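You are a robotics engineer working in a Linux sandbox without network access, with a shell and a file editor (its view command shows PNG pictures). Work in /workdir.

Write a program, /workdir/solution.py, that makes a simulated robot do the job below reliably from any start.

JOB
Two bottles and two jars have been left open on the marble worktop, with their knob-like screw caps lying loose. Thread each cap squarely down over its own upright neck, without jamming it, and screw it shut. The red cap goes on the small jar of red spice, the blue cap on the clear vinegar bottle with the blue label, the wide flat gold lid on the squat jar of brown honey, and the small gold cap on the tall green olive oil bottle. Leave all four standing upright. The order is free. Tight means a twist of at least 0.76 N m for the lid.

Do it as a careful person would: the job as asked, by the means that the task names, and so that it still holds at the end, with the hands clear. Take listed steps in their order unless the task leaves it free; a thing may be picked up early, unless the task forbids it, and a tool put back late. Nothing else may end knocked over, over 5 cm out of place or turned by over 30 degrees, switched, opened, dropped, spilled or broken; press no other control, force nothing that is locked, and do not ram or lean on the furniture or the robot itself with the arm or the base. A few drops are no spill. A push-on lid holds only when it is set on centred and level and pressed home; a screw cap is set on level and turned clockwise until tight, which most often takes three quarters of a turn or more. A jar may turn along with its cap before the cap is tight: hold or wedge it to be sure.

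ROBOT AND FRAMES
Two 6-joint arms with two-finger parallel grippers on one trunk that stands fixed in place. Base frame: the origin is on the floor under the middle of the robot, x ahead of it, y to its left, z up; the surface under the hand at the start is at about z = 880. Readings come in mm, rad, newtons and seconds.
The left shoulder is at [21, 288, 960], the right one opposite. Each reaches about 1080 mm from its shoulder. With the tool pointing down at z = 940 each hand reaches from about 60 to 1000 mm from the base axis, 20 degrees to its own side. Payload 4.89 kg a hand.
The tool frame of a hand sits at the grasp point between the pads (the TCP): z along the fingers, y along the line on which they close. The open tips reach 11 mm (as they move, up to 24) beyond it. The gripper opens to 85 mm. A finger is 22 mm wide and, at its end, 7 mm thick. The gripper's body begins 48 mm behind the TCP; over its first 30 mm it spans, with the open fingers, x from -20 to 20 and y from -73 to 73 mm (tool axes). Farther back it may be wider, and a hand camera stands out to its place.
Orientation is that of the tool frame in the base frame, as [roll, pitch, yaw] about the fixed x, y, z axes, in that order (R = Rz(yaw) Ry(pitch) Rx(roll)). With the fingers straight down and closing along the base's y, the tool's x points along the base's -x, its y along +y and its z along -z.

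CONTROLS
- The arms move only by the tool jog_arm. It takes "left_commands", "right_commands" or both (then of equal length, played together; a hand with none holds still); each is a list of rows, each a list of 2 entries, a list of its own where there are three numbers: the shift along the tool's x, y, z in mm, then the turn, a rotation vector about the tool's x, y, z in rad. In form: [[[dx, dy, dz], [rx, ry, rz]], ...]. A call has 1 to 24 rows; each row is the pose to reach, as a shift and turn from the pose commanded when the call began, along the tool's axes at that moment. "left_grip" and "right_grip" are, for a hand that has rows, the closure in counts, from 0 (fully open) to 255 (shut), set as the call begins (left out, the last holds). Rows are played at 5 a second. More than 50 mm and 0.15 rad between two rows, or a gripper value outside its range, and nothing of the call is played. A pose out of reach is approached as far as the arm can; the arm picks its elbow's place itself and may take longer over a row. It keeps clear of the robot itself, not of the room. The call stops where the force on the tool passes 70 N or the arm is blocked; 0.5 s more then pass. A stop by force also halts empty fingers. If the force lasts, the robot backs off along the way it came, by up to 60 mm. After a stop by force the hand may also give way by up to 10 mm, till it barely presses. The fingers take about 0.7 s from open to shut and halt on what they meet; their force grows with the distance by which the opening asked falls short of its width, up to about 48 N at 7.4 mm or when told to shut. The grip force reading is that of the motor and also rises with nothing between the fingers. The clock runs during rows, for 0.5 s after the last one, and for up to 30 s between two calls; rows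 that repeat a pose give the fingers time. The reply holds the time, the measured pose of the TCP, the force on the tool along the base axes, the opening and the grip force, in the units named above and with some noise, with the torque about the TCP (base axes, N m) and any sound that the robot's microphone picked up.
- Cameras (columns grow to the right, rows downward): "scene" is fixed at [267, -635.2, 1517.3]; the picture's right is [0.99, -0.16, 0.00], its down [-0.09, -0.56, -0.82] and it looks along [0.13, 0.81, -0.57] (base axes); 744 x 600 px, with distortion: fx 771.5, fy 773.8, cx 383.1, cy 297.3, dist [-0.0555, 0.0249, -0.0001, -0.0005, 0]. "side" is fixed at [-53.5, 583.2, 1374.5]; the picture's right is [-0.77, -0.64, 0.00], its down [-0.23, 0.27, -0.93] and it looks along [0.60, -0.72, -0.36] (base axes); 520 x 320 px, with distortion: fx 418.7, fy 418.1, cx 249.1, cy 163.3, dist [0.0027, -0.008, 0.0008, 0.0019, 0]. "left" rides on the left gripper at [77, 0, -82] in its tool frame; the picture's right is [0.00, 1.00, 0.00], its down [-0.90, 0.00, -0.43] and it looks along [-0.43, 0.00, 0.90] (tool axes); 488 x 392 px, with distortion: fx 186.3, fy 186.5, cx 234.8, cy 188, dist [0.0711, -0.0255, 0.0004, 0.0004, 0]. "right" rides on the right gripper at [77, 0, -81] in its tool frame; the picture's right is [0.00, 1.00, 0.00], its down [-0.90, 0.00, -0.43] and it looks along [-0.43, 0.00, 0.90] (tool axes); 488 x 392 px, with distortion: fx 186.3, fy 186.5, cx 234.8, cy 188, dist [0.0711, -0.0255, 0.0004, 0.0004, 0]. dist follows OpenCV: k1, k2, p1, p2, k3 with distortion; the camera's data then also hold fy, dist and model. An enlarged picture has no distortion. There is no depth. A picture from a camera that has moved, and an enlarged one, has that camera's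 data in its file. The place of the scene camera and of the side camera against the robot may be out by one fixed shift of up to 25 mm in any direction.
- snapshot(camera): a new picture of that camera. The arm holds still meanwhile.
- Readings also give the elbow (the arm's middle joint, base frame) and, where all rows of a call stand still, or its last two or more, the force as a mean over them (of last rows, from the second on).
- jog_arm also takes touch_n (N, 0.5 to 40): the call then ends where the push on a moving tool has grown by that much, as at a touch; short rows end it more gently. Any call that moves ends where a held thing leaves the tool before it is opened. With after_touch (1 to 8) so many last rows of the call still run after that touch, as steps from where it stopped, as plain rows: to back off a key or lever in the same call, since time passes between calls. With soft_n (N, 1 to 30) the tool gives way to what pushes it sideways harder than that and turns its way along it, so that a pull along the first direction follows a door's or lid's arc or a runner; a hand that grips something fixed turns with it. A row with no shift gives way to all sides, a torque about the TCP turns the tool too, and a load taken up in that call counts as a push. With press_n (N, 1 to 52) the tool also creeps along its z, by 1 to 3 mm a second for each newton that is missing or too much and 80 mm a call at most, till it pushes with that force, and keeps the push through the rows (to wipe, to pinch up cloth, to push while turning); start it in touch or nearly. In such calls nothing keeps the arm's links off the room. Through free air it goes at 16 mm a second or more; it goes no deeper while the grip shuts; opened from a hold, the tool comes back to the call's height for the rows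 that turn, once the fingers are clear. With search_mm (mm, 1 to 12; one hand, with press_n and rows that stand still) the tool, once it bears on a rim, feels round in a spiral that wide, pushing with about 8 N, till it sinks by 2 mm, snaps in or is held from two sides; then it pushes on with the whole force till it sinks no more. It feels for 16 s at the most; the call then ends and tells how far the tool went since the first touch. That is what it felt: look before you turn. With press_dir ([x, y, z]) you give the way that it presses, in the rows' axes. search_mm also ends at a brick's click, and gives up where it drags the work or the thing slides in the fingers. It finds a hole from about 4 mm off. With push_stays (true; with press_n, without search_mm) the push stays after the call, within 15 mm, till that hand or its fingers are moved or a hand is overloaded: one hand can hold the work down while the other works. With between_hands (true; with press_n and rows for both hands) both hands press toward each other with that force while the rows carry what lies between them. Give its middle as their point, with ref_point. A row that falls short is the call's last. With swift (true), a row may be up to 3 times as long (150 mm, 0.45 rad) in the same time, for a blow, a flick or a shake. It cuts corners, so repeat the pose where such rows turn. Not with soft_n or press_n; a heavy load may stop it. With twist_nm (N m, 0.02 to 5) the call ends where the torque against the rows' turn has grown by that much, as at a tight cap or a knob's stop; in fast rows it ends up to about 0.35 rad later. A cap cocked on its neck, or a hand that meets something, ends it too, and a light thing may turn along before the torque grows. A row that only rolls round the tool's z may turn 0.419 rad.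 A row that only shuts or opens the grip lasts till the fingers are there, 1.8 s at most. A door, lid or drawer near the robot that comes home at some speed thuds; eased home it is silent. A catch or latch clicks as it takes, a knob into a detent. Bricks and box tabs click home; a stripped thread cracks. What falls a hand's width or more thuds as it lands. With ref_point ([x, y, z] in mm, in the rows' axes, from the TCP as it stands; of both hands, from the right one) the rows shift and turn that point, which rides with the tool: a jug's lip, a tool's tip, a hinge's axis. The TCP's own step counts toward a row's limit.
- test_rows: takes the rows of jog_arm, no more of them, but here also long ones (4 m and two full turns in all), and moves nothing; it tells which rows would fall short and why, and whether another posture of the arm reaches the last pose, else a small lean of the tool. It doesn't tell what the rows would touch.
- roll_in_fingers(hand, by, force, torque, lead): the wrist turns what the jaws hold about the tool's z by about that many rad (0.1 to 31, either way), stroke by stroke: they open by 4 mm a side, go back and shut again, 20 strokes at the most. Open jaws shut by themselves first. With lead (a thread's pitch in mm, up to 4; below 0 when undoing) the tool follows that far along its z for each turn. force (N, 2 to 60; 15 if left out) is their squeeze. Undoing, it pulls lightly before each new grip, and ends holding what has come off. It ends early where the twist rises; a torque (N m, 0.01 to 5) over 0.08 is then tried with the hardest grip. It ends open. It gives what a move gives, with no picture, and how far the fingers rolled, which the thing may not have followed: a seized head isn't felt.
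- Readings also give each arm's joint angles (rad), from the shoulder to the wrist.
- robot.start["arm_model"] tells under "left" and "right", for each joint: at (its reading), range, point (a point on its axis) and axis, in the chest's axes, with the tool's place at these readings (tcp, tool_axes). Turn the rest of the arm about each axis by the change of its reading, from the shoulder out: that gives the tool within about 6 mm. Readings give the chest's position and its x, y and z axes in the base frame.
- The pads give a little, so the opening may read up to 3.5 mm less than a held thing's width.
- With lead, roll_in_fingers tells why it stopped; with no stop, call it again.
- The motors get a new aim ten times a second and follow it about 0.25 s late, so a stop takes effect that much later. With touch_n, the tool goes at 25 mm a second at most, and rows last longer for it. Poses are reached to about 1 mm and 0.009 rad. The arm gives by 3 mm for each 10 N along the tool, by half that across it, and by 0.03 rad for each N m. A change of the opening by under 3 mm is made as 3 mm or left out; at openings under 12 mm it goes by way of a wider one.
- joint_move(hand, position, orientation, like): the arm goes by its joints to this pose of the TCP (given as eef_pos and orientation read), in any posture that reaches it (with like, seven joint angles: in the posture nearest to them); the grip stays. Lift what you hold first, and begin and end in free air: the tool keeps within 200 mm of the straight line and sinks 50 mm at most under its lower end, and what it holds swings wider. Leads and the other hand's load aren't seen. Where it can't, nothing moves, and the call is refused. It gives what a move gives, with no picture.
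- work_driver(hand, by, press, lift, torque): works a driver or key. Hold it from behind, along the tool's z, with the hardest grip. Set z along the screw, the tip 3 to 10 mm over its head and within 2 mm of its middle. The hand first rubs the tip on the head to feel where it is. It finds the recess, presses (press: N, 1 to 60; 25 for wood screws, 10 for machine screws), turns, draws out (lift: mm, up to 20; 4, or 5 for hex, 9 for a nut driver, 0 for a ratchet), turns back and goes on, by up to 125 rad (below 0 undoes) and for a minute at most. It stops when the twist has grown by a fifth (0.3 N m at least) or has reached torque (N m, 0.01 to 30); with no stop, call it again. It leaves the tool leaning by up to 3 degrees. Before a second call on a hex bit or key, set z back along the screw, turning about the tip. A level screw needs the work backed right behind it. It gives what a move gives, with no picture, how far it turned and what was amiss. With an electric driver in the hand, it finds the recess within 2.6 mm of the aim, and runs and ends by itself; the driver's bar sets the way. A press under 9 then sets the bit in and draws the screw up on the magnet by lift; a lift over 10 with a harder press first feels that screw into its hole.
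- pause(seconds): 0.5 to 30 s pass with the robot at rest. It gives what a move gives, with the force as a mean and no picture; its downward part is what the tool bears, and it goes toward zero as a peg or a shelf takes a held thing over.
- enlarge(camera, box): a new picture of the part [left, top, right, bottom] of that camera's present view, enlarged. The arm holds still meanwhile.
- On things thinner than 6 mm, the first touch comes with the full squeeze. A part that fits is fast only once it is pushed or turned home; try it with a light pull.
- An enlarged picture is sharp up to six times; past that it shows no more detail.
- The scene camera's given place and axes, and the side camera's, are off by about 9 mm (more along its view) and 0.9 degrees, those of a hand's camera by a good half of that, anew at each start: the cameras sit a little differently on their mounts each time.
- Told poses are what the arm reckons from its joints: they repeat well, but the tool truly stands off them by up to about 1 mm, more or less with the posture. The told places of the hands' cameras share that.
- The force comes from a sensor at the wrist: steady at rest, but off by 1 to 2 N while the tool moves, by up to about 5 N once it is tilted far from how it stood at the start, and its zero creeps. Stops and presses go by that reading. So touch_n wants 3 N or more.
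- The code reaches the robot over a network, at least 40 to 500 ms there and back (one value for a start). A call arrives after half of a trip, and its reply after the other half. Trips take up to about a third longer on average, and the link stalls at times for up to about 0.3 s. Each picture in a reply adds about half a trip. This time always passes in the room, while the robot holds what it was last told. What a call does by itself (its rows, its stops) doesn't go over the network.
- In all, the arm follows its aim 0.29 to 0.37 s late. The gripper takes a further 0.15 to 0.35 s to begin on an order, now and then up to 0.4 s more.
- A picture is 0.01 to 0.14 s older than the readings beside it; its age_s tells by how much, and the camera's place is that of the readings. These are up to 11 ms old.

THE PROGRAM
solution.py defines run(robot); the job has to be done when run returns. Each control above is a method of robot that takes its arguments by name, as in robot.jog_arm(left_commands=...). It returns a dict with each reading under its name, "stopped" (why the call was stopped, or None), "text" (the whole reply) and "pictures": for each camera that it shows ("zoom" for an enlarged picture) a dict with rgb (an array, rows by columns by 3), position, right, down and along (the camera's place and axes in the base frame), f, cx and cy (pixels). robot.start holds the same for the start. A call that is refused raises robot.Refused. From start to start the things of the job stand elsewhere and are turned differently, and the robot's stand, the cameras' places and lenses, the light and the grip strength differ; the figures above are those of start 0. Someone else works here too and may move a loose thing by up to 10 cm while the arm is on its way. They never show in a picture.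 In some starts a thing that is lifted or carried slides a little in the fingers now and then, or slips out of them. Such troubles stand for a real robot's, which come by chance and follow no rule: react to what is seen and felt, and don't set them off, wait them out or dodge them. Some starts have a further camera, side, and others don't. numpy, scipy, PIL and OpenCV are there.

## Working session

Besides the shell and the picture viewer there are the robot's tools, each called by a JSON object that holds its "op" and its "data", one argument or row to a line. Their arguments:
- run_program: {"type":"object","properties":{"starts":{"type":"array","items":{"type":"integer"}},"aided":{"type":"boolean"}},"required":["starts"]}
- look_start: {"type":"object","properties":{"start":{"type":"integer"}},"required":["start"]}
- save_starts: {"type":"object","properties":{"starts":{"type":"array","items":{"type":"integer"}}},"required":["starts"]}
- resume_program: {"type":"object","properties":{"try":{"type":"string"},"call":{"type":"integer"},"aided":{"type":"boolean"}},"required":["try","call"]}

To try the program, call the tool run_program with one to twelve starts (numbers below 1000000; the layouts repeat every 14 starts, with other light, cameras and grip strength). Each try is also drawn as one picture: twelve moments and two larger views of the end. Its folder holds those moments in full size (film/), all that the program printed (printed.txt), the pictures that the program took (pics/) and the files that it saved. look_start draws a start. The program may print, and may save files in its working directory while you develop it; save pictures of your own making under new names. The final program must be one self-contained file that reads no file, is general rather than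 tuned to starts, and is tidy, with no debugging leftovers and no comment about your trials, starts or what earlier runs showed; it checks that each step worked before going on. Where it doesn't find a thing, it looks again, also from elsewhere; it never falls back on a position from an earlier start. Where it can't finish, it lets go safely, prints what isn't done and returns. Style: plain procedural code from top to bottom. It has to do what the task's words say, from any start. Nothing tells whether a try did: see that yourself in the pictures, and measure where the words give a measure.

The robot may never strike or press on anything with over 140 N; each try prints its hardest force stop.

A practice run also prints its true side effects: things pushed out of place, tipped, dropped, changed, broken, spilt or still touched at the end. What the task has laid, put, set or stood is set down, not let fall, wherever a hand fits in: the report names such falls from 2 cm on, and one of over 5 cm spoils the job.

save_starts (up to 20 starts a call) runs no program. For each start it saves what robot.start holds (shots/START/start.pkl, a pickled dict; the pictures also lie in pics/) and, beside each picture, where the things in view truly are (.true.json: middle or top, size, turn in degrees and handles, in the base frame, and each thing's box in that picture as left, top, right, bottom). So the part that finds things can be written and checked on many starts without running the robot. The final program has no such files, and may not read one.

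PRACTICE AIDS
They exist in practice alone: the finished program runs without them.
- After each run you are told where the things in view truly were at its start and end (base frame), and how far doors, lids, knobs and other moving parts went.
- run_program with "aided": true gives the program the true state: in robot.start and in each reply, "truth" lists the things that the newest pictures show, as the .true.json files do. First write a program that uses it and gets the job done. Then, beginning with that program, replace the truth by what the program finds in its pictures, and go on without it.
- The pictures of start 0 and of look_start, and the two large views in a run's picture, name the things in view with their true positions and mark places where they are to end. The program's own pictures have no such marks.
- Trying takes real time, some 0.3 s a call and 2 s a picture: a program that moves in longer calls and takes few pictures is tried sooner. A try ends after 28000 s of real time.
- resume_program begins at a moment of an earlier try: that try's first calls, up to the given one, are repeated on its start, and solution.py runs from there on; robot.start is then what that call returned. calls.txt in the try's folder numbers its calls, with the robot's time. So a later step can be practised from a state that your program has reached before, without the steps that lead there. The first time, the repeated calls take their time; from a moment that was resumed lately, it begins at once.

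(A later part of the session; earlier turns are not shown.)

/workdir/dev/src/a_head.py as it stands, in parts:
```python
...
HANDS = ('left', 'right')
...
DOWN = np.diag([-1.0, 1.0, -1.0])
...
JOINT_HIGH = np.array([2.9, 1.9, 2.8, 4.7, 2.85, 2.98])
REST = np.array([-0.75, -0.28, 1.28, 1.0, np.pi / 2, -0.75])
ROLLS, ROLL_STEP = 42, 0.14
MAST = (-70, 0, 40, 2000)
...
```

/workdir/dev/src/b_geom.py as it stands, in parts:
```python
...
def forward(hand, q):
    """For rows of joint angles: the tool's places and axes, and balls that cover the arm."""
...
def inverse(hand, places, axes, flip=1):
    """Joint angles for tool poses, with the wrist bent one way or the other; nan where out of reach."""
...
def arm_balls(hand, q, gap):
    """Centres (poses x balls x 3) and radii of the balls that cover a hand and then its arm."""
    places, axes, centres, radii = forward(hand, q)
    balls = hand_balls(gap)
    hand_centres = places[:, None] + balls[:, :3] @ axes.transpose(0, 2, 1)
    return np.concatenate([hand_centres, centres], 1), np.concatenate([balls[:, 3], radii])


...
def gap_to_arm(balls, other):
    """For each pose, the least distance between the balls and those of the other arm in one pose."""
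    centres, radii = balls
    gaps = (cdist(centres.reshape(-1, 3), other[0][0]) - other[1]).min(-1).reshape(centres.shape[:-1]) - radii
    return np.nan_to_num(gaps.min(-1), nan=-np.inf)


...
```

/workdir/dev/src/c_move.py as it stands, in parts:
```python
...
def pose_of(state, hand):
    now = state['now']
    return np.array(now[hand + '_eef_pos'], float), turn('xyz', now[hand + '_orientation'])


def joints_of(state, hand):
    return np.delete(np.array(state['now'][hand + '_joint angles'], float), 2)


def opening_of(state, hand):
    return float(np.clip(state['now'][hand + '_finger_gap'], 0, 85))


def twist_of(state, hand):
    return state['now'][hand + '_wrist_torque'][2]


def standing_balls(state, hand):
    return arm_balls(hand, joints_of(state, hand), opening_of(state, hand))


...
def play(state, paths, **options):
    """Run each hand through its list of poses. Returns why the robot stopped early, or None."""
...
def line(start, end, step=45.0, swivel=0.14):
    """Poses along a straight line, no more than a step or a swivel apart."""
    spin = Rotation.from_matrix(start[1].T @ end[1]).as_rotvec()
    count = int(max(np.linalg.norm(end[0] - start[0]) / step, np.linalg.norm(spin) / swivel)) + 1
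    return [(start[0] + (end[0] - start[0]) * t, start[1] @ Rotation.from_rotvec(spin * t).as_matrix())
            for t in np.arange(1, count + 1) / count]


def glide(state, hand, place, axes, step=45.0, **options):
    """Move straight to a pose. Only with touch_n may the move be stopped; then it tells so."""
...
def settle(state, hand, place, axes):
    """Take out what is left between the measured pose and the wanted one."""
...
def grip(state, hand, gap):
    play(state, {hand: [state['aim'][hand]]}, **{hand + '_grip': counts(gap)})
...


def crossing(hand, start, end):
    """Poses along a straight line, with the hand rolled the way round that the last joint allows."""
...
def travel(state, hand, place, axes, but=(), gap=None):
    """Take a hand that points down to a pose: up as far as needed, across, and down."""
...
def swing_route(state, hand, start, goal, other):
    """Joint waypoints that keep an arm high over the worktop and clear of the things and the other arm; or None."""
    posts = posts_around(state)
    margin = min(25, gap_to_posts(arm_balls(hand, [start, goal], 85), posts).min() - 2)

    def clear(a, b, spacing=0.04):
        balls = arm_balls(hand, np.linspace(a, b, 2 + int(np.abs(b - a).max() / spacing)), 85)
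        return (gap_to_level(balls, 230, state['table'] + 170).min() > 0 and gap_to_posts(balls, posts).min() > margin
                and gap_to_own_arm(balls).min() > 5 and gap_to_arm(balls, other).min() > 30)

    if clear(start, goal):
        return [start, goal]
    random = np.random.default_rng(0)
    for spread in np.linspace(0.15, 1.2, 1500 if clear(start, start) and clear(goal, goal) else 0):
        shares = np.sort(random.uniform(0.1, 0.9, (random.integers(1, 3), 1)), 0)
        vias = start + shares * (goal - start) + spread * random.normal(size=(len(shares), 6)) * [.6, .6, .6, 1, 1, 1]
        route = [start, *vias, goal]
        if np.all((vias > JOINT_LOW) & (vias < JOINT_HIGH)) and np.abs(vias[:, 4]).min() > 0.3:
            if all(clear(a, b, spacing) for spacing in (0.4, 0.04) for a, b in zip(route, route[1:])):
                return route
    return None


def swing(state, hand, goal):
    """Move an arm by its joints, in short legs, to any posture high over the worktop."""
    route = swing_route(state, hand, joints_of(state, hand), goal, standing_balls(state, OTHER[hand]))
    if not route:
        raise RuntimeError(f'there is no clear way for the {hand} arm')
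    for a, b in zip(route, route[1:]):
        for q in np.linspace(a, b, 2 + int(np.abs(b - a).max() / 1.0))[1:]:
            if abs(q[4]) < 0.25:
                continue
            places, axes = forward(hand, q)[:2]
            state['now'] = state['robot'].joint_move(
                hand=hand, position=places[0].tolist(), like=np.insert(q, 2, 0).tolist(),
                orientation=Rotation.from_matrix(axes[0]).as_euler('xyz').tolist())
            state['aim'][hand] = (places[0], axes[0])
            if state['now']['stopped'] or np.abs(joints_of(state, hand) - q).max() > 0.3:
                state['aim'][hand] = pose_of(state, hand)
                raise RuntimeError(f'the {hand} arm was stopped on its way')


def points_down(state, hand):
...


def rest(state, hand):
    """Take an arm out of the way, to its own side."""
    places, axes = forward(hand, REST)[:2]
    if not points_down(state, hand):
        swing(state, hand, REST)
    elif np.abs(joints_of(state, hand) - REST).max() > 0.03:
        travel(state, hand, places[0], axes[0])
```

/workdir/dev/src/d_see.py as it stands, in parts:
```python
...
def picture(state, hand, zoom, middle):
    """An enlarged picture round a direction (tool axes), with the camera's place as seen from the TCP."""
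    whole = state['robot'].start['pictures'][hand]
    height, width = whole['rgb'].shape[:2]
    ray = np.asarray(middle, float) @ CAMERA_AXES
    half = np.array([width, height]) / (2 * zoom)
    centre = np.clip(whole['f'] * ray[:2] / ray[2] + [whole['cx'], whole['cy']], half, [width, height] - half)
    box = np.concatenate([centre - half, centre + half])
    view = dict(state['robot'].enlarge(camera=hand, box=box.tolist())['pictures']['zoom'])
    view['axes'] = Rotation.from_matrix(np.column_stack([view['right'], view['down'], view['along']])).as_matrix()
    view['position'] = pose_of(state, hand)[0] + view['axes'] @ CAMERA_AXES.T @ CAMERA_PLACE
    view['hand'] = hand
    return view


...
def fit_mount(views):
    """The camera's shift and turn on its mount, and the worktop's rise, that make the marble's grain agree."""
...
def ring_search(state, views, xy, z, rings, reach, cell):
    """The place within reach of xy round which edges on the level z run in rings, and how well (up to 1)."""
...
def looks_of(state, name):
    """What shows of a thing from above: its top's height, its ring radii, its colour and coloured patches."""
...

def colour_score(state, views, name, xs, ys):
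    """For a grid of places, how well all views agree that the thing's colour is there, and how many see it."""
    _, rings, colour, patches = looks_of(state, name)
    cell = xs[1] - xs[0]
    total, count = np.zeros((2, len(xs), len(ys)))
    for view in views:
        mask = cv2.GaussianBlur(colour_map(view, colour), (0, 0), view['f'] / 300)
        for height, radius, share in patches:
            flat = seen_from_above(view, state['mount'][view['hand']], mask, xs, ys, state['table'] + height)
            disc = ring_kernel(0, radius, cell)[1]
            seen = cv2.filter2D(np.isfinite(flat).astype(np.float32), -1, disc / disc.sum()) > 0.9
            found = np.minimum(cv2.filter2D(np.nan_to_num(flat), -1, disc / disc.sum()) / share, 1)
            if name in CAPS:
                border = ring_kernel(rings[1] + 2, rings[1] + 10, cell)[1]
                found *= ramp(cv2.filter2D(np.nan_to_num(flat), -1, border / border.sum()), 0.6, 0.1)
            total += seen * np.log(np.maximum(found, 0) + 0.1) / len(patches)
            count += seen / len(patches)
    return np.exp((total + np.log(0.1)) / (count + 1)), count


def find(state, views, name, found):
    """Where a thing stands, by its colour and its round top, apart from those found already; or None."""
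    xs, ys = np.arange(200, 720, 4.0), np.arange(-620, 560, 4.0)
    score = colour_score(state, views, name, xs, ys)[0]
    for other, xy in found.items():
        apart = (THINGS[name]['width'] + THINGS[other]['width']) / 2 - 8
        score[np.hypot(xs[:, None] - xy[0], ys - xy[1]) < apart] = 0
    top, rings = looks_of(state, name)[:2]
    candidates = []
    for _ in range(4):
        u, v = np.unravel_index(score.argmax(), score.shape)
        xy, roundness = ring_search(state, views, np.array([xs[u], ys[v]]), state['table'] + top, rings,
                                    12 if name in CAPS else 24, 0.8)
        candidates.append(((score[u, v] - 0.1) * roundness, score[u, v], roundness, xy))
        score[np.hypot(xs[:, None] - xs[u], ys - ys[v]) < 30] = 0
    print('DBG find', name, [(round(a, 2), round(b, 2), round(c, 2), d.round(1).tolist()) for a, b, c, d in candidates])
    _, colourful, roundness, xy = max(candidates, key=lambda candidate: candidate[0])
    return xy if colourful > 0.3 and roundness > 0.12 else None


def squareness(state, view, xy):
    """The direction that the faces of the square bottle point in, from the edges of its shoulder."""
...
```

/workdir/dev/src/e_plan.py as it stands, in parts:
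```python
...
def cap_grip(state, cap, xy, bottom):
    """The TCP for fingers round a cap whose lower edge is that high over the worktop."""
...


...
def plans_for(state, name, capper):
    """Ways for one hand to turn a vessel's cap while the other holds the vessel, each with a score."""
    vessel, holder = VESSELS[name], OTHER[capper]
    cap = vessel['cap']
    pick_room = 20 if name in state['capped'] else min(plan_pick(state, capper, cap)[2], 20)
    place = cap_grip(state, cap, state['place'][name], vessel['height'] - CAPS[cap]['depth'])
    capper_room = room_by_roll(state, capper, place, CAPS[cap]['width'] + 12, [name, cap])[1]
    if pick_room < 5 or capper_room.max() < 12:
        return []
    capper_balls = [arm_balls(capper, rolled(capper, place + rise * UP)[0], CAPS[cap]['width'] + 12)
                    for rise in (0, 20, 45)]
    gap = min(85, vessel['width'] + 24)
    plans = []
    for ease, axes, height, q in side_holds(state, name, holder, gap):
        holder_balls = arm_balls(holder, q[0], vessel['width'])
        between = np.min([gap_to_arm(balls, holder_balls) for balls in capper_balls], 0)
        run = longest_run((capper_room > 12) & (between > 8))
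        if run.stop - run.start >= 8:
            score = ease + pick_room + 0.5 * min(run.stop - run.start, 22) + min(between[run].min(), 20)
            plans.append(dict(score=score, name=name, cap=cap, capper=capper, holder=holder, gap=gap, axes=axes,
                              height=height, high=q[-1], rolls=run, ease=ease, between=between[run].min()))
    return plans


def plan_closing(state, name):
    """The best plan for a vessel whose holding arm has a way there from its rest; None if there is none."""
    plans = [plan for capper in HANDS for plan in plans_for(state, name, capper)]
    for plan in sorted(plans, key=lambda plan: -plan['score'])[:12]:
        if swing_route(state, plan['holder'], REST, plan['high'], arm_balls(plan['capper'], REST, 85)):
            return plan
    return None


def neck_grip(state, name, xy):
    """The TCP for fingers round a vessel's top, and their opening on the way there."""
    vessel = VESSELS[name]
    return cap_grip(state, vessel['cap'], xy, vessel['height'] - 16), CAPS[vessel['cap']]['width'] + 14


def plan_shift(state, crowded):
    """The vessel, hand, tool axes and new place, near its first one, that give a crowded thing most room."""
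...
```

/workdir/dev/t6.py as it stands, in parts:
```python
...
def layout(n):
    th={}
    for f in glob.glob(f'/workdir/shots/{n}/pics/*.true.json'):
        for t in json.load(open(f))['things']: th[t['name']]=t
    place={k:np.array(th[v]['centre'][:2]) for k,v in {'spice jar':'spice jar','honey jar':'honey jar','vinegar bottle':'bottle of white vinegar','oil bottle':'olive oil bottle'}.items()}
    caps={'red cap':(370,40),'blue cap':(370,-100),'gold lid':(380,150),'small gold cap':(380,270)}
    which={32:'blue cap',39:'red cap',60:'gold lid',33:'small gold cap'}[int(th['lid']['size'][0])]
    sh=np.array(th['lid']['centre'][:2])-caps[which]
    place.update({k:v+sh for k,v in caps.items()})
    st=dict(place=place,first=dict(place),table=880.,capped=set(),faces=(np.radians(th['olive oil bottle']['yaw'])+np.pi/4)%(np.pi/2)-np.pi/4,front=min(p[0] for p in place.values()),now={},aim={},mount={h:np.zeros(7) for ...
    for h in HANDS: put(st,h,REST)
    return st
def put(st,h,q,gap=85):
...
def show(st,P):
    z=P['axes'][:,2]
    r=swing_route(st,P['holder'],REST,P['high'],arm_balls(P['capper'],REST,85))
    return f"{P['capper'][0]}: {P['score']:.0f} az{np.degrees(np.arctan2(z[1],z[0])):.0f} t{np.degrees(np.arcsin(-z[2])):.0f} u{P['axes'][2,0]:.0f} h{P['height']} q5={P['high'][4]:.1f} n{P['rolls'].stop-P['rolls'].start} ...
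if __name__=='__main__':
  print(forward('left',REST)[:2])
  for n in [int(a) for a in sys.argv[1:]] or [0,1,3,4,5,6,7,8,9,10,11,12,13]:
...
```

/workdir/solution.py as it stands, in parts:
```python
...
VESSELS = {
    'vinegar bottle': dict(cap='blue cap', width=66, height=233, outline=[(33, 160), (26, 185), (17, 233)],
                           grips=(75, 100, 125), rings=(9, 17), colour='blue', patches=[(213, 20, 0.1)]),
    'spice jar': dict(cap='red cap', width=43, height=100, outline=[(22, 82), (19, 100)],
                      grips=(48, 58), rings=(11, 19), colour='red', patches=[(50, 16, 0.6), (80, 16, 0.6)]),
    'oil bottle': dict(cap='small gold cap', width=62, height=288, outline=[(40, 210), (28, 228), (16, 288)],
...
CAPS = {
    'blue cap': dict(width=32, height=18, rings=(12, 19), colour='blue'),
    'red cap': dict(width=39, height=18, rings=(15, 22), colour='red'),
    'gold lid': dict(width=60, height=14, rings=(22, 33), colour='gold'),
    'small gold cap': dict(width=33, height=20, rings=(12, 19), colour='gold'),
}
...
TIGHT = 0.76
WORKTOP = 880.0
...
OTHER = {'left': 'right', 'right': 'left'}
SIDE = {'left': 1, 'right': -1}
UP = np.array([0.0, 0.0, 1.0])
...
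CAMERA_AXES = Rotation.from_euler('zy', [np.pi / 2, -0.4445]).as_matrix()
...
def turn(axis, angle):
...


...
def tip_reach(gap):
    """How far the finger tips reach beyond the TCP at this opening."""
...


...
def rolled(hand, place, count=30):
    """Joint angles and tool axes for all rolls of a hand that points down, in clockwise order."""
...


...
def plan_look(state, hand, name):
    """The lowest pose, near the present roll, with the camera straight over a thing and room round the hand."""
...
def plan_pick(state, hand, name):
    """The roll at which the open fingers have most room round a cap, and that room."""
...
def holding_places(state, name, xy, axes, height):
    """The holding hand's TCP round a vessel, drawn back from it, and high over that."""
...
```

```bash
cd /workdir/dev; cat > t9.py <<'E'
exec(open('t6.py').read().split("if __name__")[0])
B=[]
for n,name in ((9,'oil bottle'),(11,'vinegar bottle'),(6,'vinegar bottle'),(3,'vinegar bottle'),(5,'oil bottle'),(0,'spice jar'),(0,'vinegar bottle'),(8,'spice jar')):
    st=layout(n)
    for capper in HANDS:
        for p in sorted(plans_for(st,name,capper),key=lambda p:-p['score'])[:1]: B.append((capper,arm_balls(p['holder'],p['high'],85)))
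out=[]
for x,y,z in itertools.product((340,380,420),(260,300,340,380,420),(1240,1280,1320,1360)):
    q=inverse('left',np.array([x,y,z],float),DOWN)[0]
    g=[int(gap_to_arm(b,arm_balls(c,q,85))[0]) for c,b in B]
    out.append((min(g),x,y,z,g,q))
for o in sorted(out,key=lambda o:-o[0])[:25]: print(o)
E
python3 t9.py
```

```text
(51, 420, 300, 1280, [74, 69, 51, 67, 54, 262, 243, 105, 413, 137], array([-0.04, -0.25,  1.43,  1.18,  1.57, -0.04]))
(49, 380, 300, 1360, [72, 67, 49, 87, 49, 293, 276, 139, 432, 175], array([-0.04, -0.25,  1.19,  0.94,  1.57, -0.04]))
(47, 340, 340, 1320, [74, 66, 55, 47, 48, 301, 281, 145, 423, 170], array([-0.2 , -0.41,  1.41,  1.  ,  1.57, -0.2 ]))
(45, 340, 340, 1360, [66, 60, 45, 86, 67, 301, 281, 167, 418, 195], array([-0.2 , -0.36,  1.26,  0.9 ,  1.57, -0.2 ]))
(44, 380, 340, 1320, [66, 60, 44, 66, 63, 302, 282, 149, 420, 174], array([-0.17, -0.33,  1.36,  1.04,  1.57, -0.17]))
(44, 420, 300, 1320, [68, 63, 44, 85, 59, 281, 264, 129, 428, 169], array([-0.04, -0.21,  1.29,  1.07,  1.57, -0.04]))
(43, 420, 260, 1320, [77, 72, 53, 58, 43, 249, 232, 101, 393, 150], array([ 0.07, -0.18,  1.26,  1.08,  1.57,  0.07]))
(43, 420, 260, 1360, [69, 63, 43, 78, 55, 273, 258, 127, 411, 168], array([ 0.07, -0.13,  1.1 ,  0.97,  1.57,  0.07]))
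(40, 380, 340, 1280, [72, 65, 52, 40, 48, 287, 268, 115, 424, 143], array([-0.17, -0.37,  1.5 ,  1.13,  1.57, -0.17]))
(39, 420, 340, 1280, [62, 57, 39, 77, 61, 296, 278, 121, 419, 157], array([-0.15, -0.28,  1.45,  1.17,  1.57, -0.15]))
(36, 380, 380, 1240, [59, 52, 40, 36, 42, 287, 268, 119, 403, 149], array([-0.3 , -0.42,  1.64,  1.22,  1.57, -0.3 ]))
(35, 380, 340, 1360, [59, 53, 35, 78, 61, 296, 275, 170, 416, 195], array([-0.17, -0.27,  1.21,  0.94,  1.57, -0.17]))
(34, 340, 380, 1320, [53, 47, 34, 54, 63, 278, 259, 170, 394, 191], array([-0.35, -0.43,  1.42,  0.99,  1.57, -0.35]))
(34, 380, 380, 1280, [55, 49, 34, 47, 62, 284, 264, 142, 402, 171], array([-0.3 , -0.39,  1.51,  1.13,  1.57, -0.3 ]))
(34, 420, 260, 1280, [81, 78, 61, 43, 34, 227, 209, 84, 377, 126], array([ 0.07, -0.22,  1.41,  1.19,  1.57,  0.07]))
(34, 420, 300, 1360, [60, 55, 34, 78, 56, 300, 279, 151, 423, 193], array([-0.04, -0.16,  1.13,  0.97,  1.57, -0.04]))
(33, 340, 300, 1360, [84, 77, 62, 73, 33, 289, 271, 136, 432, 163], array([-0.05, -0.33,  1.24,  0.91,  1.57, -0.05]))
(32, 420, 340, 1320, [57, 52, 32, 75, 57, 295, 274, 156, 416, 186], array([-0.15, -0.24,  1.31,  1.07,  1.57, -0.15]))
(31, 380, 300, 1320, [78, 74, 58, 66, 31, 271, 253, 115, 419, 156], array([-0.04, -0.3 ,  1.35,  1.05,  1.57, -0.04]))
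(31, 420, 340, 1240, [66, 61, 45, 51, 31, 279, 259, 90, 422, 134], array([-0.15, -0.31,  1.58,  1.27,  1.57, -0.15]))
(30, 420, 380, 1240, [53, 48, 30, 61, 57, 285, 266, 121, 405, 164], array([-0.27, -0.33,  1.59,  1.26,  1.57, -0.27]))
(27, 380, 380, 1320, [50, 45, 27, 70, 55, 280, 261, 170, 400, 186], array([-0.3 , -0.34,  1.37,  1.03,  1.57, -0.3 ]))
(25, 340, 380, 1360, [47, 42, 25, 68, 54, 274, 254, 167, 393, 183], array([-0.35, -0.38,  1.27,  0.89,  1.57, -0.35]))
(25, 420, 380, 1280, [50, 44, 25, 68, 51, 283, 263, 146, 404, 184], array([-0.27, -0.29,  1.46,  1.16,  1.57, -0.27]))
(24, 340, 420, 1240, [41, 34, 24, 36, 58, 251, 232, 152, 365, 179], array([-0.5 , -0.53,  1.69,  1.16,  1.57, -0.5 ]))
```

```bash
cd /workdir/dev; python3 - <<'E'
s=open('src/a_head.py').read()
s=s.replace("""REST = np.array([-0.75, -0.28, 1.28, 1.0, np.pi / 2, -0.75])
""","""ASIDE = np.array([-0.75, -0.28, 1.28, 1.0, np.pi / 2, -0.75])
AHEAD = np.array([-0.07, -0.26, 1.33, 1.07, np.pi / 2, -0.07])
""")
open('src/a_head.py','w').write(s)
s=open('src/e_plan.py').read()
i=s.index('def plan_closing'); j=s.index('def neck_grip')
s=s[:i]+'''def plan_closing(state, name):
    """The best plan for a vessel in which the holder has a way past the waiting capper; None if there is none."""
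    plans = [plan for capper in HANDS for plan in plans_for(state, name, capper)]
    for plan, wait in itertools.product(sorted(plans, key=lambda plan: -plan['score']), (AHEAD, ASIDE)):
        other = arm_balls(plan['capper'], wait, 85)
        descent = arm_balls(plan['holder'], plan['way'], 85)
        if gap_to_arm(descent, other).min() > 30 and swing_route(state, plan['holder'], ASIDE, plan['way'][-1], other):
            return dict(plan, wait=wait)
    return None


'''+s[j:]
s=s.replace("high=q[-1], rolls","way=q, rolls")
open('src/e_plan.py','w').write(s)
s=open('src/c_move.py').read()
i=s.index('def rest(')
s=s[:i]+'''def rest(state, hand, posture=ASIDE):
    """Take an arm out of the way, high on its own side."""
    places, axes = forward(hand, posture)[:2]
    if not points_down(state, hand):
        swing(state, hand, posture)
    elif np.abs(joints_of(state, hand) - posture).max() > 0.03:
        travel(state, hand, places[0], axes[0])


'''
open('src/c_move.py','w').write(s)
s=open('t6.py').read()
s=s.replace("put(st,h,REST)","put(st,h,ASIDE)").replace("REST,P['high'],arm_balls(P['capper'],REST,85)","ASIDE,P['way'][-1],arm_balls(P['capper'],P['wait'],85)").replace("P['high'][4]","P['way'][-1][4]").replace("forward('left',REST)","forward('left',AHEAD)").replace(" r{len(r)}"," r{len(r)} w{P['wait'][0]}")
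open('t6.py','w').write(s)
E
(python3 t6.py 0 1 3 4 5 6 > /tmp/a.txt 2>&1 & python3 t6.py 7 8 9 10 11 12 13 > /tmp/b.txt 2>&1; wait); cat /tmp/a.txt /tmp/b.txt
```

```text
(array([[ 403.16,  309.73, 1316.92]]), array([[[-1.,  0.,  0.],
        [ 0.,  1., -0.],
        [-0., -0., -1.]]]))
0 vin r: 75 az-30 t4 u1 h75 q5=-2.0 n42 e24 b70 r2 w-0.07 3s
0 spi l: 66 az20 t8 u1 h56 q5=-2.1 n42 e24 b11 r2 w-0.07 2s
0 oil l: 71 az70 t13 u1 h160 q5=-0.8 n42 e20 b32 r2 w-0.07 0s
0 hon SHIFT oil bottle left [-14.36  39.47]
0 hon r: 51 az0 t8 u1 h56 q5=-2.3 n13 e14 b11 r2 w-0.07 1s
1 vin r: 74 az-30 t4 u1 h75 q5=-2.1 n42 e23 b70 r3 w-0.07 2s
1 spi l: 67 az10 t8 u1 h56 q5=-2.0 n42 e25 b11 r2 w-0.07 2s
1 oil l: 72 az68 t4 u1 h160 q5=-0.8 n42 e21 b52 r2 w-0.07 0s
1 hon r: 61 az-30 t8 u1 h56 q5=-1.7 n15 e24 b10 r2 w-0.07 2s
3 vin r: 74 az-40 t4 u1 h75 q5=-2.0 n42 e23 b70 r3 w-0.07 2s
3 spi l: 67 az10 t8 u1 h56 q5=-2.1 n42 e24 b11 r2 w-0.07 2s
3 oil l: 74 az15 t4 u1 h90 q5=-2.4 n42 e23 b100 r2 w-0.07 1s
3 hon r: 62 az-20 t8 u1 h56 q5=-1.9 n15 e24 b11 r2 w-0.07 1s
4 vin r: 72 az-20 t4 u1 h125 q5=-2.4 n42 e23 b43 r4 w-0.07 2s
4 spi l: 67 az10 t8 u1 h56 q5=-2.1 n36 e24 b12 r2 w-0.07 2s
4 oil l: 72 az-3 t20 u1 h125 q5=2.7 n42 e21 b37 r4 w-0.07 2s
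4 hon r: 62 az-20 t8 u1 h56 q5=-2.0 n15 e24 b10 r2 w-0.07 1s
5 vin r: 74 az-40 t4 u1 h75 q5=-1.9 n42 e23 b70 r4 w-0.07 2s
5 spi l: 67 az20 t8 u1 h56 q5=-1.8 n42 e24 b11 r2 w-0.07 2s
5 oil l: 73 az4 t8 u-1 h160 q5=-2.7 n42 e22 b30 r4 w-0.07 1s
5 hon r: 61 az-10 t8 u1 h56 q5=-2.2 n15 e24 b10 r2 w-0.07 2s
6 vin r: 74 az-40 t4 u1 h75 q5=-2.1 n42 e23 b70 r3 w-0.07 2s
6 spi l: 67 az10 t8 u1 h56 q5=-2.1 n42 e24 b11 r2 w-0.07 2s
6 oil r: 74 az9 t8 u-1 h125 q5=-2.7 n42 e23 b61 r2 w-0.07 1s
6 hon SHIFT oil bottle left [-14.36  39.47]
6 hon l: 60 az20 t8 u1 h56 q5=-2.0 n15 e24 b9 r2 w-0.07 2s
(array([[ 403.16,  309.73, 1316.92]]), array([[[-1.,  0.,  0.],
        [ 0.,  1., -0.],
        [-0., -0., -1.]]]))
7 vin r: 74 az-30 t4 u1 h75 q5=-2.1 n42 e23 b70 r4 w-0.07 3s
7 spi r: 66 az-30 t8 u1 h56 q5=-1.9 n42 e24 b11 r2 w-0.07 3s
7 oil l: 74 az57 t4 u1 h160 q5=-1.3 n42 e23 b52 r2 w-0.07 0s
7 hon r: 63 az0 t8 u1 h56 q5=-2.3 n14 e24 b12 r2 w-0.07 2s
8 vin r: 74 az-40 t4 u1 h75 q5=-2.0 n42 e23 b70 r3 w-0.07 1s
8 spi l: 67 az10 t8 u1 h56 q5=-1.8 n42 e25 b11 r2 w-0.07 2s
8 oil r: 74 az-37 t4 u1 h90 q5=-0.7 n42 e23 b100 r2 w-0.07 1s
8 hon r: 61 az-30 t8 u1 h56 q5=-1.9 n15 e24 b10 r2 w-0.07 1s
9 vin r: 74 az-40 t4 u1 h75 q5=-1.9 n42 e23 b70 r4 w-0.07 2s
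9 spi l: 58 az20 t8 u1 h56 q5=-2.1 n42 e24 b11 r2 w-0.07 2s
9 oil l: 71 az18 t4 u1 h90 q5=-2.4 n42 e23 b100 r4 w-0.07 1s
9 hon r: 52 az0 t4 u1 h56 q5=-2.3 n13 e14 b12 r2 w-0.07 1s
10 vin l: 76 az10 t4 u1 h75 q5=-1.8 n42 e25 b70 r2 w-0.07 3s
10 spi l: 66 az20 t8 u1 h56 q5=-2.1 n42 e24 b11 r2 w-0.07 2s
10 oil r: 75 az5 t4 u1 h90 q5=-2.4 n42 e24 b100 r3 w-0.07 1s
10 hon SHIFT oil bottle left [-14.36  39.47]
10 hon r: 63 az-10 t8 u1 h56 q5=-2.2 n14 e24 b12 r2 w-0.07 1s
11 vin r: 66 az-50 t4 u1 h75 q5=-1.9 n42 e23 b70 r4 w-0.07 1s
11 spi r: 53 az-40 t8 u1 h56 q5=-2.0 n42 e23 b11 r2 w-0.07 2s
11 oil r: 65 az-19 t20 u1 h125 q5=-0.9 n42 e23 b37 r2 w-0.07 1s
11 hon r: 63 az-10 t8 u1 h56 q5=-2.3 n14 e24 b12 r2 w-0.07 1s
12 vin l: 71 az50 t20 u-1 h125 q5=-0.7 n42 e20 b41 r2 w-0.07 2s
12 spi r: 63 az-20 t8 u1 h56 q5=-2.3 n16 e23 b12 r2 w-0.07 2s
12 oil l: 71 az78 t13 u1 h160 q5=-0.8 n42 e20 b32 r2 w-0.07 0s
12 hon r: 61 az0 t8 u1 h56 q5=-2.4 n13 e22 b12 r2 w-0.07 1s
13 vin r: 66 az-40 t4 u1 h125 q5=-2.0 n42 e23 b43 r4 w-0.07 1s
13 spi l: 70 az20 t4 u1 h48 q5=-2.4 n42 e21 b21 r2 w-0.07 2s
13 oil l: 74 az9 t8 u-1 h125 q5=-2.6 n42 e23 b64 r2 w-0.07 1s
13 hon r: 50 az-30 t4 u1 h56 q5=-1.8 n15 e14 b9 r2 w-0.07 1s
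```

```bash
cd /workdir/dev; python3 - <<'E'
s=open('src/c_move.py').read()
s=s.replace("""    route = swing_route(state, hand, joints_of(state, hand), goal, standing_balls(state, OTHER[hand]))
""","""    start, other = joints_of(state, hand), standing_balls(state, OTHER[hand])
    route = swing_route(state, hand, start, goal, other) or swing_route(state, hand, goal, start, other)[::-1]
""")
s=s.replace("""                return route
    return None""","""                return route
    return []""").replace("clear of the things and the other arm; or None.","clear of the things and the other arm, if any.")
open('src/c_move.py','w').write(s)
s=open('src/d_see.py').read()
s=s.replace("return np.exp((total + np.log(0.1)) / (count + 1)), count","return np.exp((total + 0.5 * np.log(0.1)) / (count + 0.5))")
s=s.replace("agree that the thing's colour is there, and how many see it.","agree that the thing's colour is there.")
s=s.replace("colour_score(state, views, name, xs, ys)[0]","colour_score(state, views, name, xs, ys)")
s=s.replace("[(round(a, 2), round(b, 2), round(c, 2), d.round(1).tolist()) for a, b, c, d in candidates]","' '.join(f'{b:.2f}/{c:.2f}@{d[0]:.0f},{d[1]:.0f}' for a, b, c, d in candidates)")
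s=s.replace("    view['hand'] = hand\n","    view['hand'] = hand\n    DBG_view(state, view)\n")
open('src/d_see.py','w').write(s)
E
cat > src/f_look.py <<'E'
# ---------------------------------------------------------------- looking round

def look_with_both(state, poses, zoom, middle):
    """Take both hands, high over everything, to their poses, and a picture from each."""
    paths = {hand: crossing(hand, state['aim'][hand], poses[hand]) + [poses[hand]] * 2 for hand in HANDS}
    if play(state, paths, left_grip=0, right_grip=0):
        raise RuntimeError('a hand was stopped on its way')
    return [picture(state, hand, zoom, middle) for hand in HANDS]


def calibrate(state):
    """Find how the hands' cameras sit on their mounts, from views of the marble at several rolls and leans."""
    views = []
    for shift in (0, 50):
        for x, y, roll, lean in ((330, 230, 0, -0.35), (570, 230, 0, 0.44), (430, 360, 0, 0), (430, 220, 1.5, 0),
                                 (430, 220, 0, 0), (430, 220, -1.5, 0), (430, 220, -2.7, 0)):
            poses = {hand: (np.array([x, SIDE[hand] * (y + shift), WORKTOP + 395]),
                            turn('z', SIDE[hand] * roll) @ turn('y', lean) @ DOWN) for hand in HANDS}
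            views += look_with_both(state, poses, 2, (-0.185, 0, 1))
        state['mount'] = {hand: fit_mount([view for view in views if view['hand'] == hand]) for hand in HANDS}
        if all(mount is not None for mount in state['mount'].values()):
            state['table'] = WORKTOP + np.mean([mount[6] for mount in state['mount'].values()])
            return
    raise RuntimeError('the cameras could not be calibrated')


def survey(state):
    """Find the vessels and the caps that lie loose; where one doesn't show, look again from elsewhere."""
    names = list(VESSELS) + [cap for cap in CAPS if all(VESSELS[name]['cap'] != cap for name in state['capped'])]
    views = []
    for x, shift in ((480, 0), (390, 60), (540, -50)):
        for y in (320, 180, 40):
            poses = {hand: (np.array([x, y + shift - 450 * (hand == 'right'), state['table'] + 410]), DOWN)
                     for hand in HANDS}
            views += look_with_both(state, poses, 1.4, (-0.1, 0, 1))
        found = {}
        for name in names:
            xy = find(state, views, name, found)
            if xy is not None:
                found[name] = xy
        if len(found) == len(names):
            break
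    state['place'] = found
    state['first'] = {**found, **state['first']}
    state['front'] = min(xy[0] for xy in state['first'].values()) if found else 0
    return [name for name in names if name not in found]


def sight(state, hand, name, roll=None):
    """Look straight down on a thing and note just where it is. Returns how far that is from where it was thought."""
    thought = state['place'][name]
    top, rings = looks_of(state, name)[:2]
    for _ in range(3):
        place, axes = plan_look(state, hand, name, joints_of(state, hand)[5] if roll is None else roll)
        travel(state, hand, place, axes)
        settle(state, hand, place, axes)
        view = picture(state, hand, 3 if rings[1] > 25 else 4, UP)
        xy, roundness = ring_search(state, [view], state['place'][name], state['table'] + top, rings, 12, 0.25)
        span = np.arange(-44, 45, 2.0)
        colourful = colour_score(state, [view], name, xy[0] + span, xy[1] + span)[22, 22]
        print('DBG sight', hand, name, xy.round(1), (xy - thought).round(1), round(roundness, 2), round(colourful, 2))
        if roundness < 0.18:
            break
        off_centre = np.linalg.norm(xy - state['place'][name])
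        state['place'][name] = xy
        if off_centre < 4:
            if name == 'oil bottle':
                state['faces'] = squareness(state, view, xy)
            return np.linalg.norm(xy - thought)
    raise RuntimeError(f'the {name} is no longer where it was seen')


def trim_mount(state, hand, name):
    """Take out what is left of a camera's sideways error, from looks at one neck under three rolls."""
    rows, seen = [], []
    for roll in (-2.1, 0, 2.1):
        sight(state, hand, name, roll)
        rows.append(np.hstack([np.eye(2), state['aim'][hand][1][:2, :2]]))
        seen.append(state['place'][name])
    fit, misfit = np.linalg.lstsq(np.vstack(rows), np.concatenate(seen))[:2]
    print('DBG trim', hand, fit.round(2), misfit)
    if len(misfit) == 0 or misfit[0] > 4:
        raise RuntimeError(f'the {name} did not stay in place')
    state['mount'][hand][:3] -= np.append(fit[2:], 0) @ CAMERA_AXES
    state['place'][name] = fit[:2]
    state['trimmed'].add(hand)


E
cat > src/g_steps.py <<'E'
# ---------------------------------------------------------------- the steps

def holds(state, hand, width):
    return width - 5 < opening_of(state, hand) < width + 3


def rise(state, hand, height):
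    """Go straight up to a height over the worktop."""
    place, axes = state['aim'][hand]
    if place[2] < state['table'] + height:
        glide(state, hand, np.append(place[:2], state['table'] + height), axes, 25)


def take_from_above(state, hand, name, place, axes, gap):
    """Come down round a thing with open fingers and shut them on it."""
    travel(state, hand, place + 35 * UP, axes, [name], gap)
    settle(state, hand, place + 35 * UP, axes)
    if glide(state, hand, place, axes, 3, touch_n=5):
        raise RuntimeError(f'the fingers met something on their way down to the {name}')
    grip(state, hand, 0)


def set_down(state, hand, place, axes, gap):
    """Lower what the hand holds until the worktop bears it, and let it go."""
    glide(state, hand, place - 3 * UP, axes, 1.5, touch_n=4)
    grip(state, hand, gap)


def make_room(state, crowded):
    """Move a vessel a little, by its top, so that the hands have room at a crowded thing."""
    name, hand, axes, spot = plan_shift(state, crowded)
    print('DBG shift', name, hand, spot)
    rest(state, OTHER[hand])
    if sight(state, hand, name) > 6:
        raise RuntimeError(f'the {name} has been moved')
    place, gap = neck_grip(state, name, state['place'][name])
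    there = neck_grip(state, name, spot)[0]
    take_from_above(state, hand, name, place, axes, gap)
    if not holds(state, hand, gap - 16):
        raise RuntimeError(f'the fingers missed the {name}')
    glide(state, hand, place + 7 * UP, axes, 2)
    glide(state, hand, there + 7 * UP, axes, 3, touch_n=6)
    state['place'][name] = state['aim'][hand][0][:2]
    set_down(state, hand, np.append(state['place'][name], there[2]), axes, gap)
    rise(state, hand, VESSELS[name]['height'] + 60)


def pick_cap(state, hand, cap):
    if sight(state, hand, cap) > 6:
        raise RuntimeError(f'the {cap} has been moved')
    place, axes, room = plan_pick(state, hand, cap)
    if room < 3:
        raise RuntimeError(f'there is no room for the fingers at the {cap}')
    take_from_above(state, hand, cap, place, axes, CAPS[cap]['width'] + 16)
    DBG(state, 'picked', hand)
    if not holds(state, hand, CAPS[cap]['width']):
        raise RuntimeError(f'the fingers missed the {cap}')
    state['carried'] = dict(hand=hand, cap=cap, place=place, axes=axes)
    del state['place'][cap]
    rise(state, hand, 70)
    check_carried(state)


def check_carried(state):
    carried = state['carried']
    if carried and not holds(state, carried['hand'], CAPS[carried['cap']]['width']):
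        state['carried'] = None
        raise RuntimeError(f"the {carried['cap']} has slipped out of the fingers")


def hold_vessel(state, plan):
    """Bring the holding hand down in front of the vessel and, after a last look, close it round the vessel."""
    name, holder, axes = plan['name'], plan['holder'], plan['axes']
    swing(state, holder, plan['way'][-1])
    grip(state, holder, plan['gap'])
    state['hold'] = dict(plan, places=holding_places(state, name, axes, plan['height']))
    back = state['hold']['places'][1]
    glide(state, holder, back + 110 * UP, axes, 20)
    if glide(state, holder, back, axes, 5, touch_n=7):
        raise RuntimeError(f'the hand met something in front of the {name}')
    if sight(state, plan['capper'], name) > 6:
        raise RuntimeError(f'the {name} has been moved')
    closed, back, _ = state['hold']['places'] = holding_places(state, name, axes, plan['height'])
    settle(state, holder, back, axes)
    if glide(state, holder, closed, axes, 4, touch_n=6):
        raise RuntimeError(f'the fingers met something on their way to the {name}')
    settle(state, holder, closed, axes)
    grip(state, holder, VESSELS[name]['width'] + 4)
    grip(state, holder, 0)
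    DBG(state, 'held', holder)
    if not holds(state, holder, VESSELS[name]['width']):
        raise RuntimeError(f'the fingers missed the {name}')


def release_vessel(state):
    """Open the holding hand and take it back and up the way it came."""
    hold = state['hold']
    holder, axes = hold['holder'], hold['axes']
    _, back, high = hold['places']
    grip(state, holder, hold['gap'])
    if state['aim'][holder][0][2] < back[2] + 10:
        glide(state, holder, back, axes, 12)
    glide(state, holder, high, axes, 25)
    state['hold'] = None


def depth_of(state, plan):
    """How far the lower edge of the cap in the fingers is under the vessel's rim."""
    rim = cap_grip(state, plan['cap'], (0, 0), VESSELS[plan['name']]['height'])[2]
    return rim - pose_of(state, plan['capper'])[0][2]


def seat_cap(state, plan):
    """Lower the cap level over the neck; where it bears on the rim, feel for the way in."""
    name, cap, hand = plan['name'], plan['cap'], plan['capper']
    sight(state, hand, name)
    over = cap_grip(state, cap, state['place'][name], VESSELS[name]['height'] + 8)
    axes = rolled(hand, over)[1][plan['rolls']]
    travel(state, hand, over + 30 * UP, axes[len(axes) // 2], [name])
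    glide(state, hand, over, axes[len(axes) // 2], 10)
    settle(state, hand, over, axes[len(axes) // 2])
    check_carried(state)
    play(state, {hand: [state['aim'][hand]] * 16}, press_n=6)
    DBG(state, f'pressed {depth_of(state, plan):.1f}', hand)
    if depth_of(state, plan) < CAPS[cap]['depth'] / 2 - 1:
        play(state, {hand: [state['aim'][hand]] * 8}, press_n=8, search_mm=7)
        DBG(state, f'searched {depth_of(state, plan):.1f}', hand)
    check_carried(state)
    if depth_of(state, plan) < CAPS[cap]['depth'] / 2 - 1:
        raise RuntimeError(f'the {cap} would not go over the neck')
    state['carried'] = None
    state['capped'].add(name)


def regrip(state, plan, place, start, end):
    """Open the fingers a little, roll from one of the plan's rolls to another, and shut them level on the cap."""
    hand, cap = plan['capper'], plan['cap']
    axes = rolled(hand, place)[1][plan['rolls']]
    grip(state, hand, CAPS[cap]['width'] + 12)
    order = range(start, end - 1, -1) if end <= start else range(start, end + 1)
    poses = line(state['aim'][hand], (place, axes[start])) + [(place, axes[k]) for k in order]
    if play(state, {hand: poses + poses[-1:]}):
        raise RuntimeError(f'the {hand} hand was stopped on its way')
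    settle(state, hand, place, axes[end])
    grip(state, hand, 0)
    if not holds(state, hand, CAPS[cap]['width']):
        raise RuntimeError(f'the fingers missed the {cap}')
    return axes


def roll_index(state, hand, axes):
    return int(np.argmax([np.trace(a.T @ pose_of(state, hand)[1]) for a in axes]))


def screw_down(state, plan):
    """Turn the cap clockwise, stroke by stroke, until the twist rises; then slowly on until it is tight."""
    name, cap, hand = plan['name'], plan['cap'], plan['capper']
    place = np.append(state['place'][name], pose_of(state, hand)[0][2])
    axes = rolled(hand, place)[1][plan['rolls']]
    first = max((len(axes) - 21) // 2, 0)
    last = min(first + 20, len(axes) - 1)
    turned = 0
    while True:
        regrip(state, plan, place, roll_index(state, hand, axes), first)
        play(state, {hand: [state['aim'][hand]] * 4}, press_n=6)
        DBG(state, f'regrip {depth_of(state, plan):.1f}', hand)
        level = np.append(place[:2], state['aim'][hand][0][2])
        snug = play(state, {hand: [(level, a) for a in axes[first + 1:last + 1]]}, press_n=6, twist_nm=0.15)
        turned += (roll_index(state, hand, axes) - first) * ROLL_STEP
        place[2] = pose_of(state, hand)[0][2]
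        DBG(state, f'stroke {turned:.2f} {depth_of(state, plan):.1f}', hand)
        if snug:
            break
        if turned > 18:
            raise RuntimeError(f'the {cap} turns without getting tight')
    regrip(state, plan, place, roll_index(state, hand, axes), first)
    idle = twist_of(state, hand)
    for _ in range(int(min((last - first) * ROLL_STEP, 1.4) / 0.19)):
        at, before = state['aim'][hand]
        poses = [(at, before @ turn('z', 0.01 * k)) for k in range(1, 20)]
        tight = play(state, {hand: poses}, twist_nm=max(TIGHT + 0.12 - (twist_of(state, hand) - idle), 0.03))
        DBG(state, f'tighten {idle}', hand)
        if tight:
            return
    raise RuntimeError(f'the {cap} did not get tight')


def top_of_cap(state, plan):
    """Feel, with shut fingers, how far the top of the cap is over the vessel's rim."""
    name, hand = plan['name'], plan['capper']
    grip(state, hand, CAPS[plan['cap']]['width'] + 12)
    rise(state, hand, VESSELS[name]['height'] + 45)
    grip(state, hand, 0)
    play(state, {hand: [state['aim'][hand]] * 12}, press_n=5)
    top = pose_of(state, hand)[0][2] - tip_reach(0) - state['table'] - VESSELS[name]['height']
    DBG(state, f'top {top:.1f}', hand)
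    rise(state, hand, VESSELS[name]['height'] + 60)
    return top


def let_go(state):
    """Leave both hands empty and out of the way, whatever they were in the middle of."""
    carried = state['carried']
    for hand in HANDS:
        if points_down(state, hand):
            if not (carried and carried['hand'] == hand) and opening_of(state, hand) > 10:
                grip(state, hand, opening_of(state, hand) + 12 * (state['now'][hand + '_gripper_force'] > 15))
            rise(state, hand, 350)
    if state['hold']:
        rest(state, state['hold']['capper'], state['hold']['wait'])
        release_vessel(state)
    for hand in sorted(HANDS, key=lambda hand: points_down(state, hand)):
        rest(state, hand)
    if carried and holds(state, carried['hand'], CAPS[carried['cap']]['width']):
        hand, place, axes = carried['hand'], carried['place'], carried['axes']
        travel(state, hand, place + 25 * UP, axes)
        set_down(state, hand, place, axes, CAPS[carried['cap']]['width'] + 16)
        rise(state, hand, 70)
        rest(state, hand)
    state['carried'] = None


def close_vessel(state, plan):
    name, capper = plan['name'], plan['capper']
    rest(state, plan['holder'])
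    pick_cap(state, capper, plan['cap'])
    rest(state, capper, plan['wait'])
    check_carried(state)
    hold_vessel(state, plan)
    seat_cap(state, plan)
    screw_down(state, plan)
    top_of_cap(state, plan)
    state['tight'].add(name)


def next_step(state):
    """Look round, and close the first vessel that the hands have room for, or make room."""
    missing = survey(state)
    if missing:
        print('Not seen:', ', '.join(missing))
    for hand, name in (('left', 'oil bottle'), ('right', 'vinegar bottle')):
        if hand not in state['trimmed']:
            rest(state, OTHER[hand])
            trim_mount(state, hand, name)
    names = [name for name in VESSELS if name not in state['tight'] and VESSELS[name]['cap'] not in missing]
    for name in names:
        plan = plan_closing(state, name)
        if plan:
            DBG_plan(state, plan)
            return close_vessel(state, plan)
    make_room(state, names[0])


def run(robot):
    state = dict(robot=robot, now=robot.start, table=WORKTOP, place={}, first={}, trimmed=set(), capped=set(),
                 tight=set(), carried=None, hold=None)
    state['aim'] = {hand: pose_of(state, hand) for hand in HANDS}
    try:
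        calibrate(state)
        for _ in range(8):
            try:
                next_step(state)
            except (RuntimeError, robot.Refused) as trouble:
                print('Trouble:', trouble)
                DBG_trouble(state)
            let_go(state)
            if len(state['tight']) == len(VESSELS):
                break
    except (RuntimeError, robot.Refused) as trouble:
        print('Giving up:', trouble)
        DBG_trouble(state)
    for name, vessel in VESSELS.items():
        print(f"The {vessel['cap']} is {'tight' if name in state['tight'] else 'NOT screwed tight'} on the {name}.")
    DBG_end(state)
E
cat > dbg.py <<'E'


import pickle, traceback, sys
np.set_printoptions(suppress=True, linewidth=200)
DBG_VIEWS = []
DBG_LOG = open('log.txt', 'w', buffering=1)
_print = print
def print(*a):
    _print(*a, file=DBG_LOG)
    if not str(a[0]).startswith('DBG'): _print(*a)
def DBG_view(state, view):
    v = {k: x for k, x in view.items() if k != 'rgb'}
    v.update(png=cv2.imencode('.png', view['rgb'])[1], clock=state['now']['clock'], caller=sys._getframe(2).f_code.co_name,
             place=dict(state['place']), capped=set(state['capped']), table=state['table'],
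             mount={h: None if m is None else m.copy() for h, m in state.get('mount', {}).items()})
    DBG_VIEWS.append(v)
def DBG(state, tag, hand):
    r = state['now']; o = OTHER[hand]
    tr = [(t['name'][:5], t['centre'], t['yaw'], t['tilt']) for t in r.get('truth', []) if t['name'] == 'lid' and np.linalg.norm(np.array(t['centre']) - r[hand + '_eef_pos']) < 70]
    print('DBG', r['clock'], tag, r[hand + '_eef_pos'], r[hand + '_orientation'], 'F', r[hand + '_force'], 'Tz', r[hand + '_wrist_torque'][2],
          'gap', r[hand + '_finger_gap'], r[hand + '_gripper_force'], '| F', r[o + '_force'], 'Tz', r[o + '_wrist_torque'][2], tr,
          [l for l in r['text'].split('\n') if not l.startswith(('left_', 'right_', 'chest', 'clock', 'left joints', 'right joints'))])
def DBG_plan(state, P):
    z = P['axes'][:, 2]
    print('DBG plan', state['now']['clock'], P['name'], f"{P['capper']}: {P['score']:.0f} az{np.degrees(np.arctan2(z[1],z[0])):.0f} t{np.degrees(np.arcsin(-z[2])):.0f} u{P['axes'][2,0]:.0f} h{P['height']} n{P['rolls'].stop-P['rolls'].start} e{P['ease']:.0f} b{P['between']:.0f}")
def DBG_trouble(state):
    print('DBG trouble', state['now']['clock'], traceback.format_exc(), state['now']['text'])
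    state['robot'].snapshot(camera='scene')
def DBG_end(state):
    pickle.dump(DBG_VIEWS, open('views.pkl', 'wb'))
E
cat > mk.sh <<'E'
#!/bin/bash
cd /workdir/dev; cat src/[a-h]_*.py dbg.py "$@" > ../solution.py; python3 -m py_compile ../solution.py && wc -l ../solution.py
E
chmod +x mk.sh; ./mk.sh; python3 -m pyflakes ../solution.py 2>&1 | head
```

```text
1155 ../solution.py
python3.13: No module named pyflakes
```

{"op": "run_program", "data": {
  "starts": [1],
  "aided": true
}}

```text
start 1: the program ran to its end; ended at 586 s after 300 calls; force stops 0; side effects: none; picture: runs/013_start1/film.png
truly, at the start (base frame, mm): spice jar middle [459.0, -149.0, 930.0], turned 146.0 degrees; honey jar middle [511.0, -24.0, 928.0], turned 99.0 degrees; bottle of white vinegar middle [521.0, -358.0, 996.0], turned -21.0 degrees; olive oil bottle middle [529.0, 199.0, 1024.0], turned -112.0 degrees; lid middle [380.0, 170.0, 890.0], turned 90.0 degrees; lid middle [380.0, 50.0, 887.0], turned 90.0 degrees; lid middle [370.0, -200.0, 889.0], turned 90.0 degrees; lid middle [370.0, -60.0, 889.0], turned 90.0 degrees
truly, at the end (base frame, mm): spice jar middle [459.0, -149.0, 930.0], turned 146.0 degrees; honey jar middle [511.0, -24.0, 928.0], turned 99.0 degrees; bottle of white vinegar middle [521.0, -358.0, 996.0], turned -21.0 degrees; olive oil bottle middle [529.0, 199.0, 1024.0], turned -112.0 degrees; salt mill top middle [610.0, -610.0, 1009.0], turned to 0.0 degrees (shut 0.0, open 360.0); pepper mill top middle [600.0, -690.0, 1009.0], turned to 0.0 degrees (shut 0.0, open 360.0)
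truly, parts that move: dial turns from 0 (shut) to 355 (open) degrees: 0 at the start, 0 to 0 on the way, 0 at the end; salt mill top turns from 0 (shut) to 360 (open) degrees: 0 at the start, 0 to 0 on the way, 0 at the end; pepper mill top turns from 0 (shut) to 360 (open) degrees: 0 at the start, 0 to 0 on the way, 0 at the end; garlic press lever turns from 0 (shut) to 140 (open) degrees: -0 at the start, -0 to -0 on the way, -0 at the end
Trouble: it found no way there; nothing moved
Trouble: it found no way there; nothing moved
Trouble: it found no way there; nothing moved
Trouble: it found no way there; nothing moved
Trouble: it found no way there; nothing moved
Trouble: it found no way there; nothing moved
Trouble: it found no way there; nothing moved
Trouble: it found no way there; nothing moved
The blue cap is NOT screwed tight on the vinegar bottle.
The red cap is NOT screwed tight on the spice jar.
The small gold cap is NOT screwed tight on the oil bottle.
The gold lid is NOT screwed tight on the honey jar.
```

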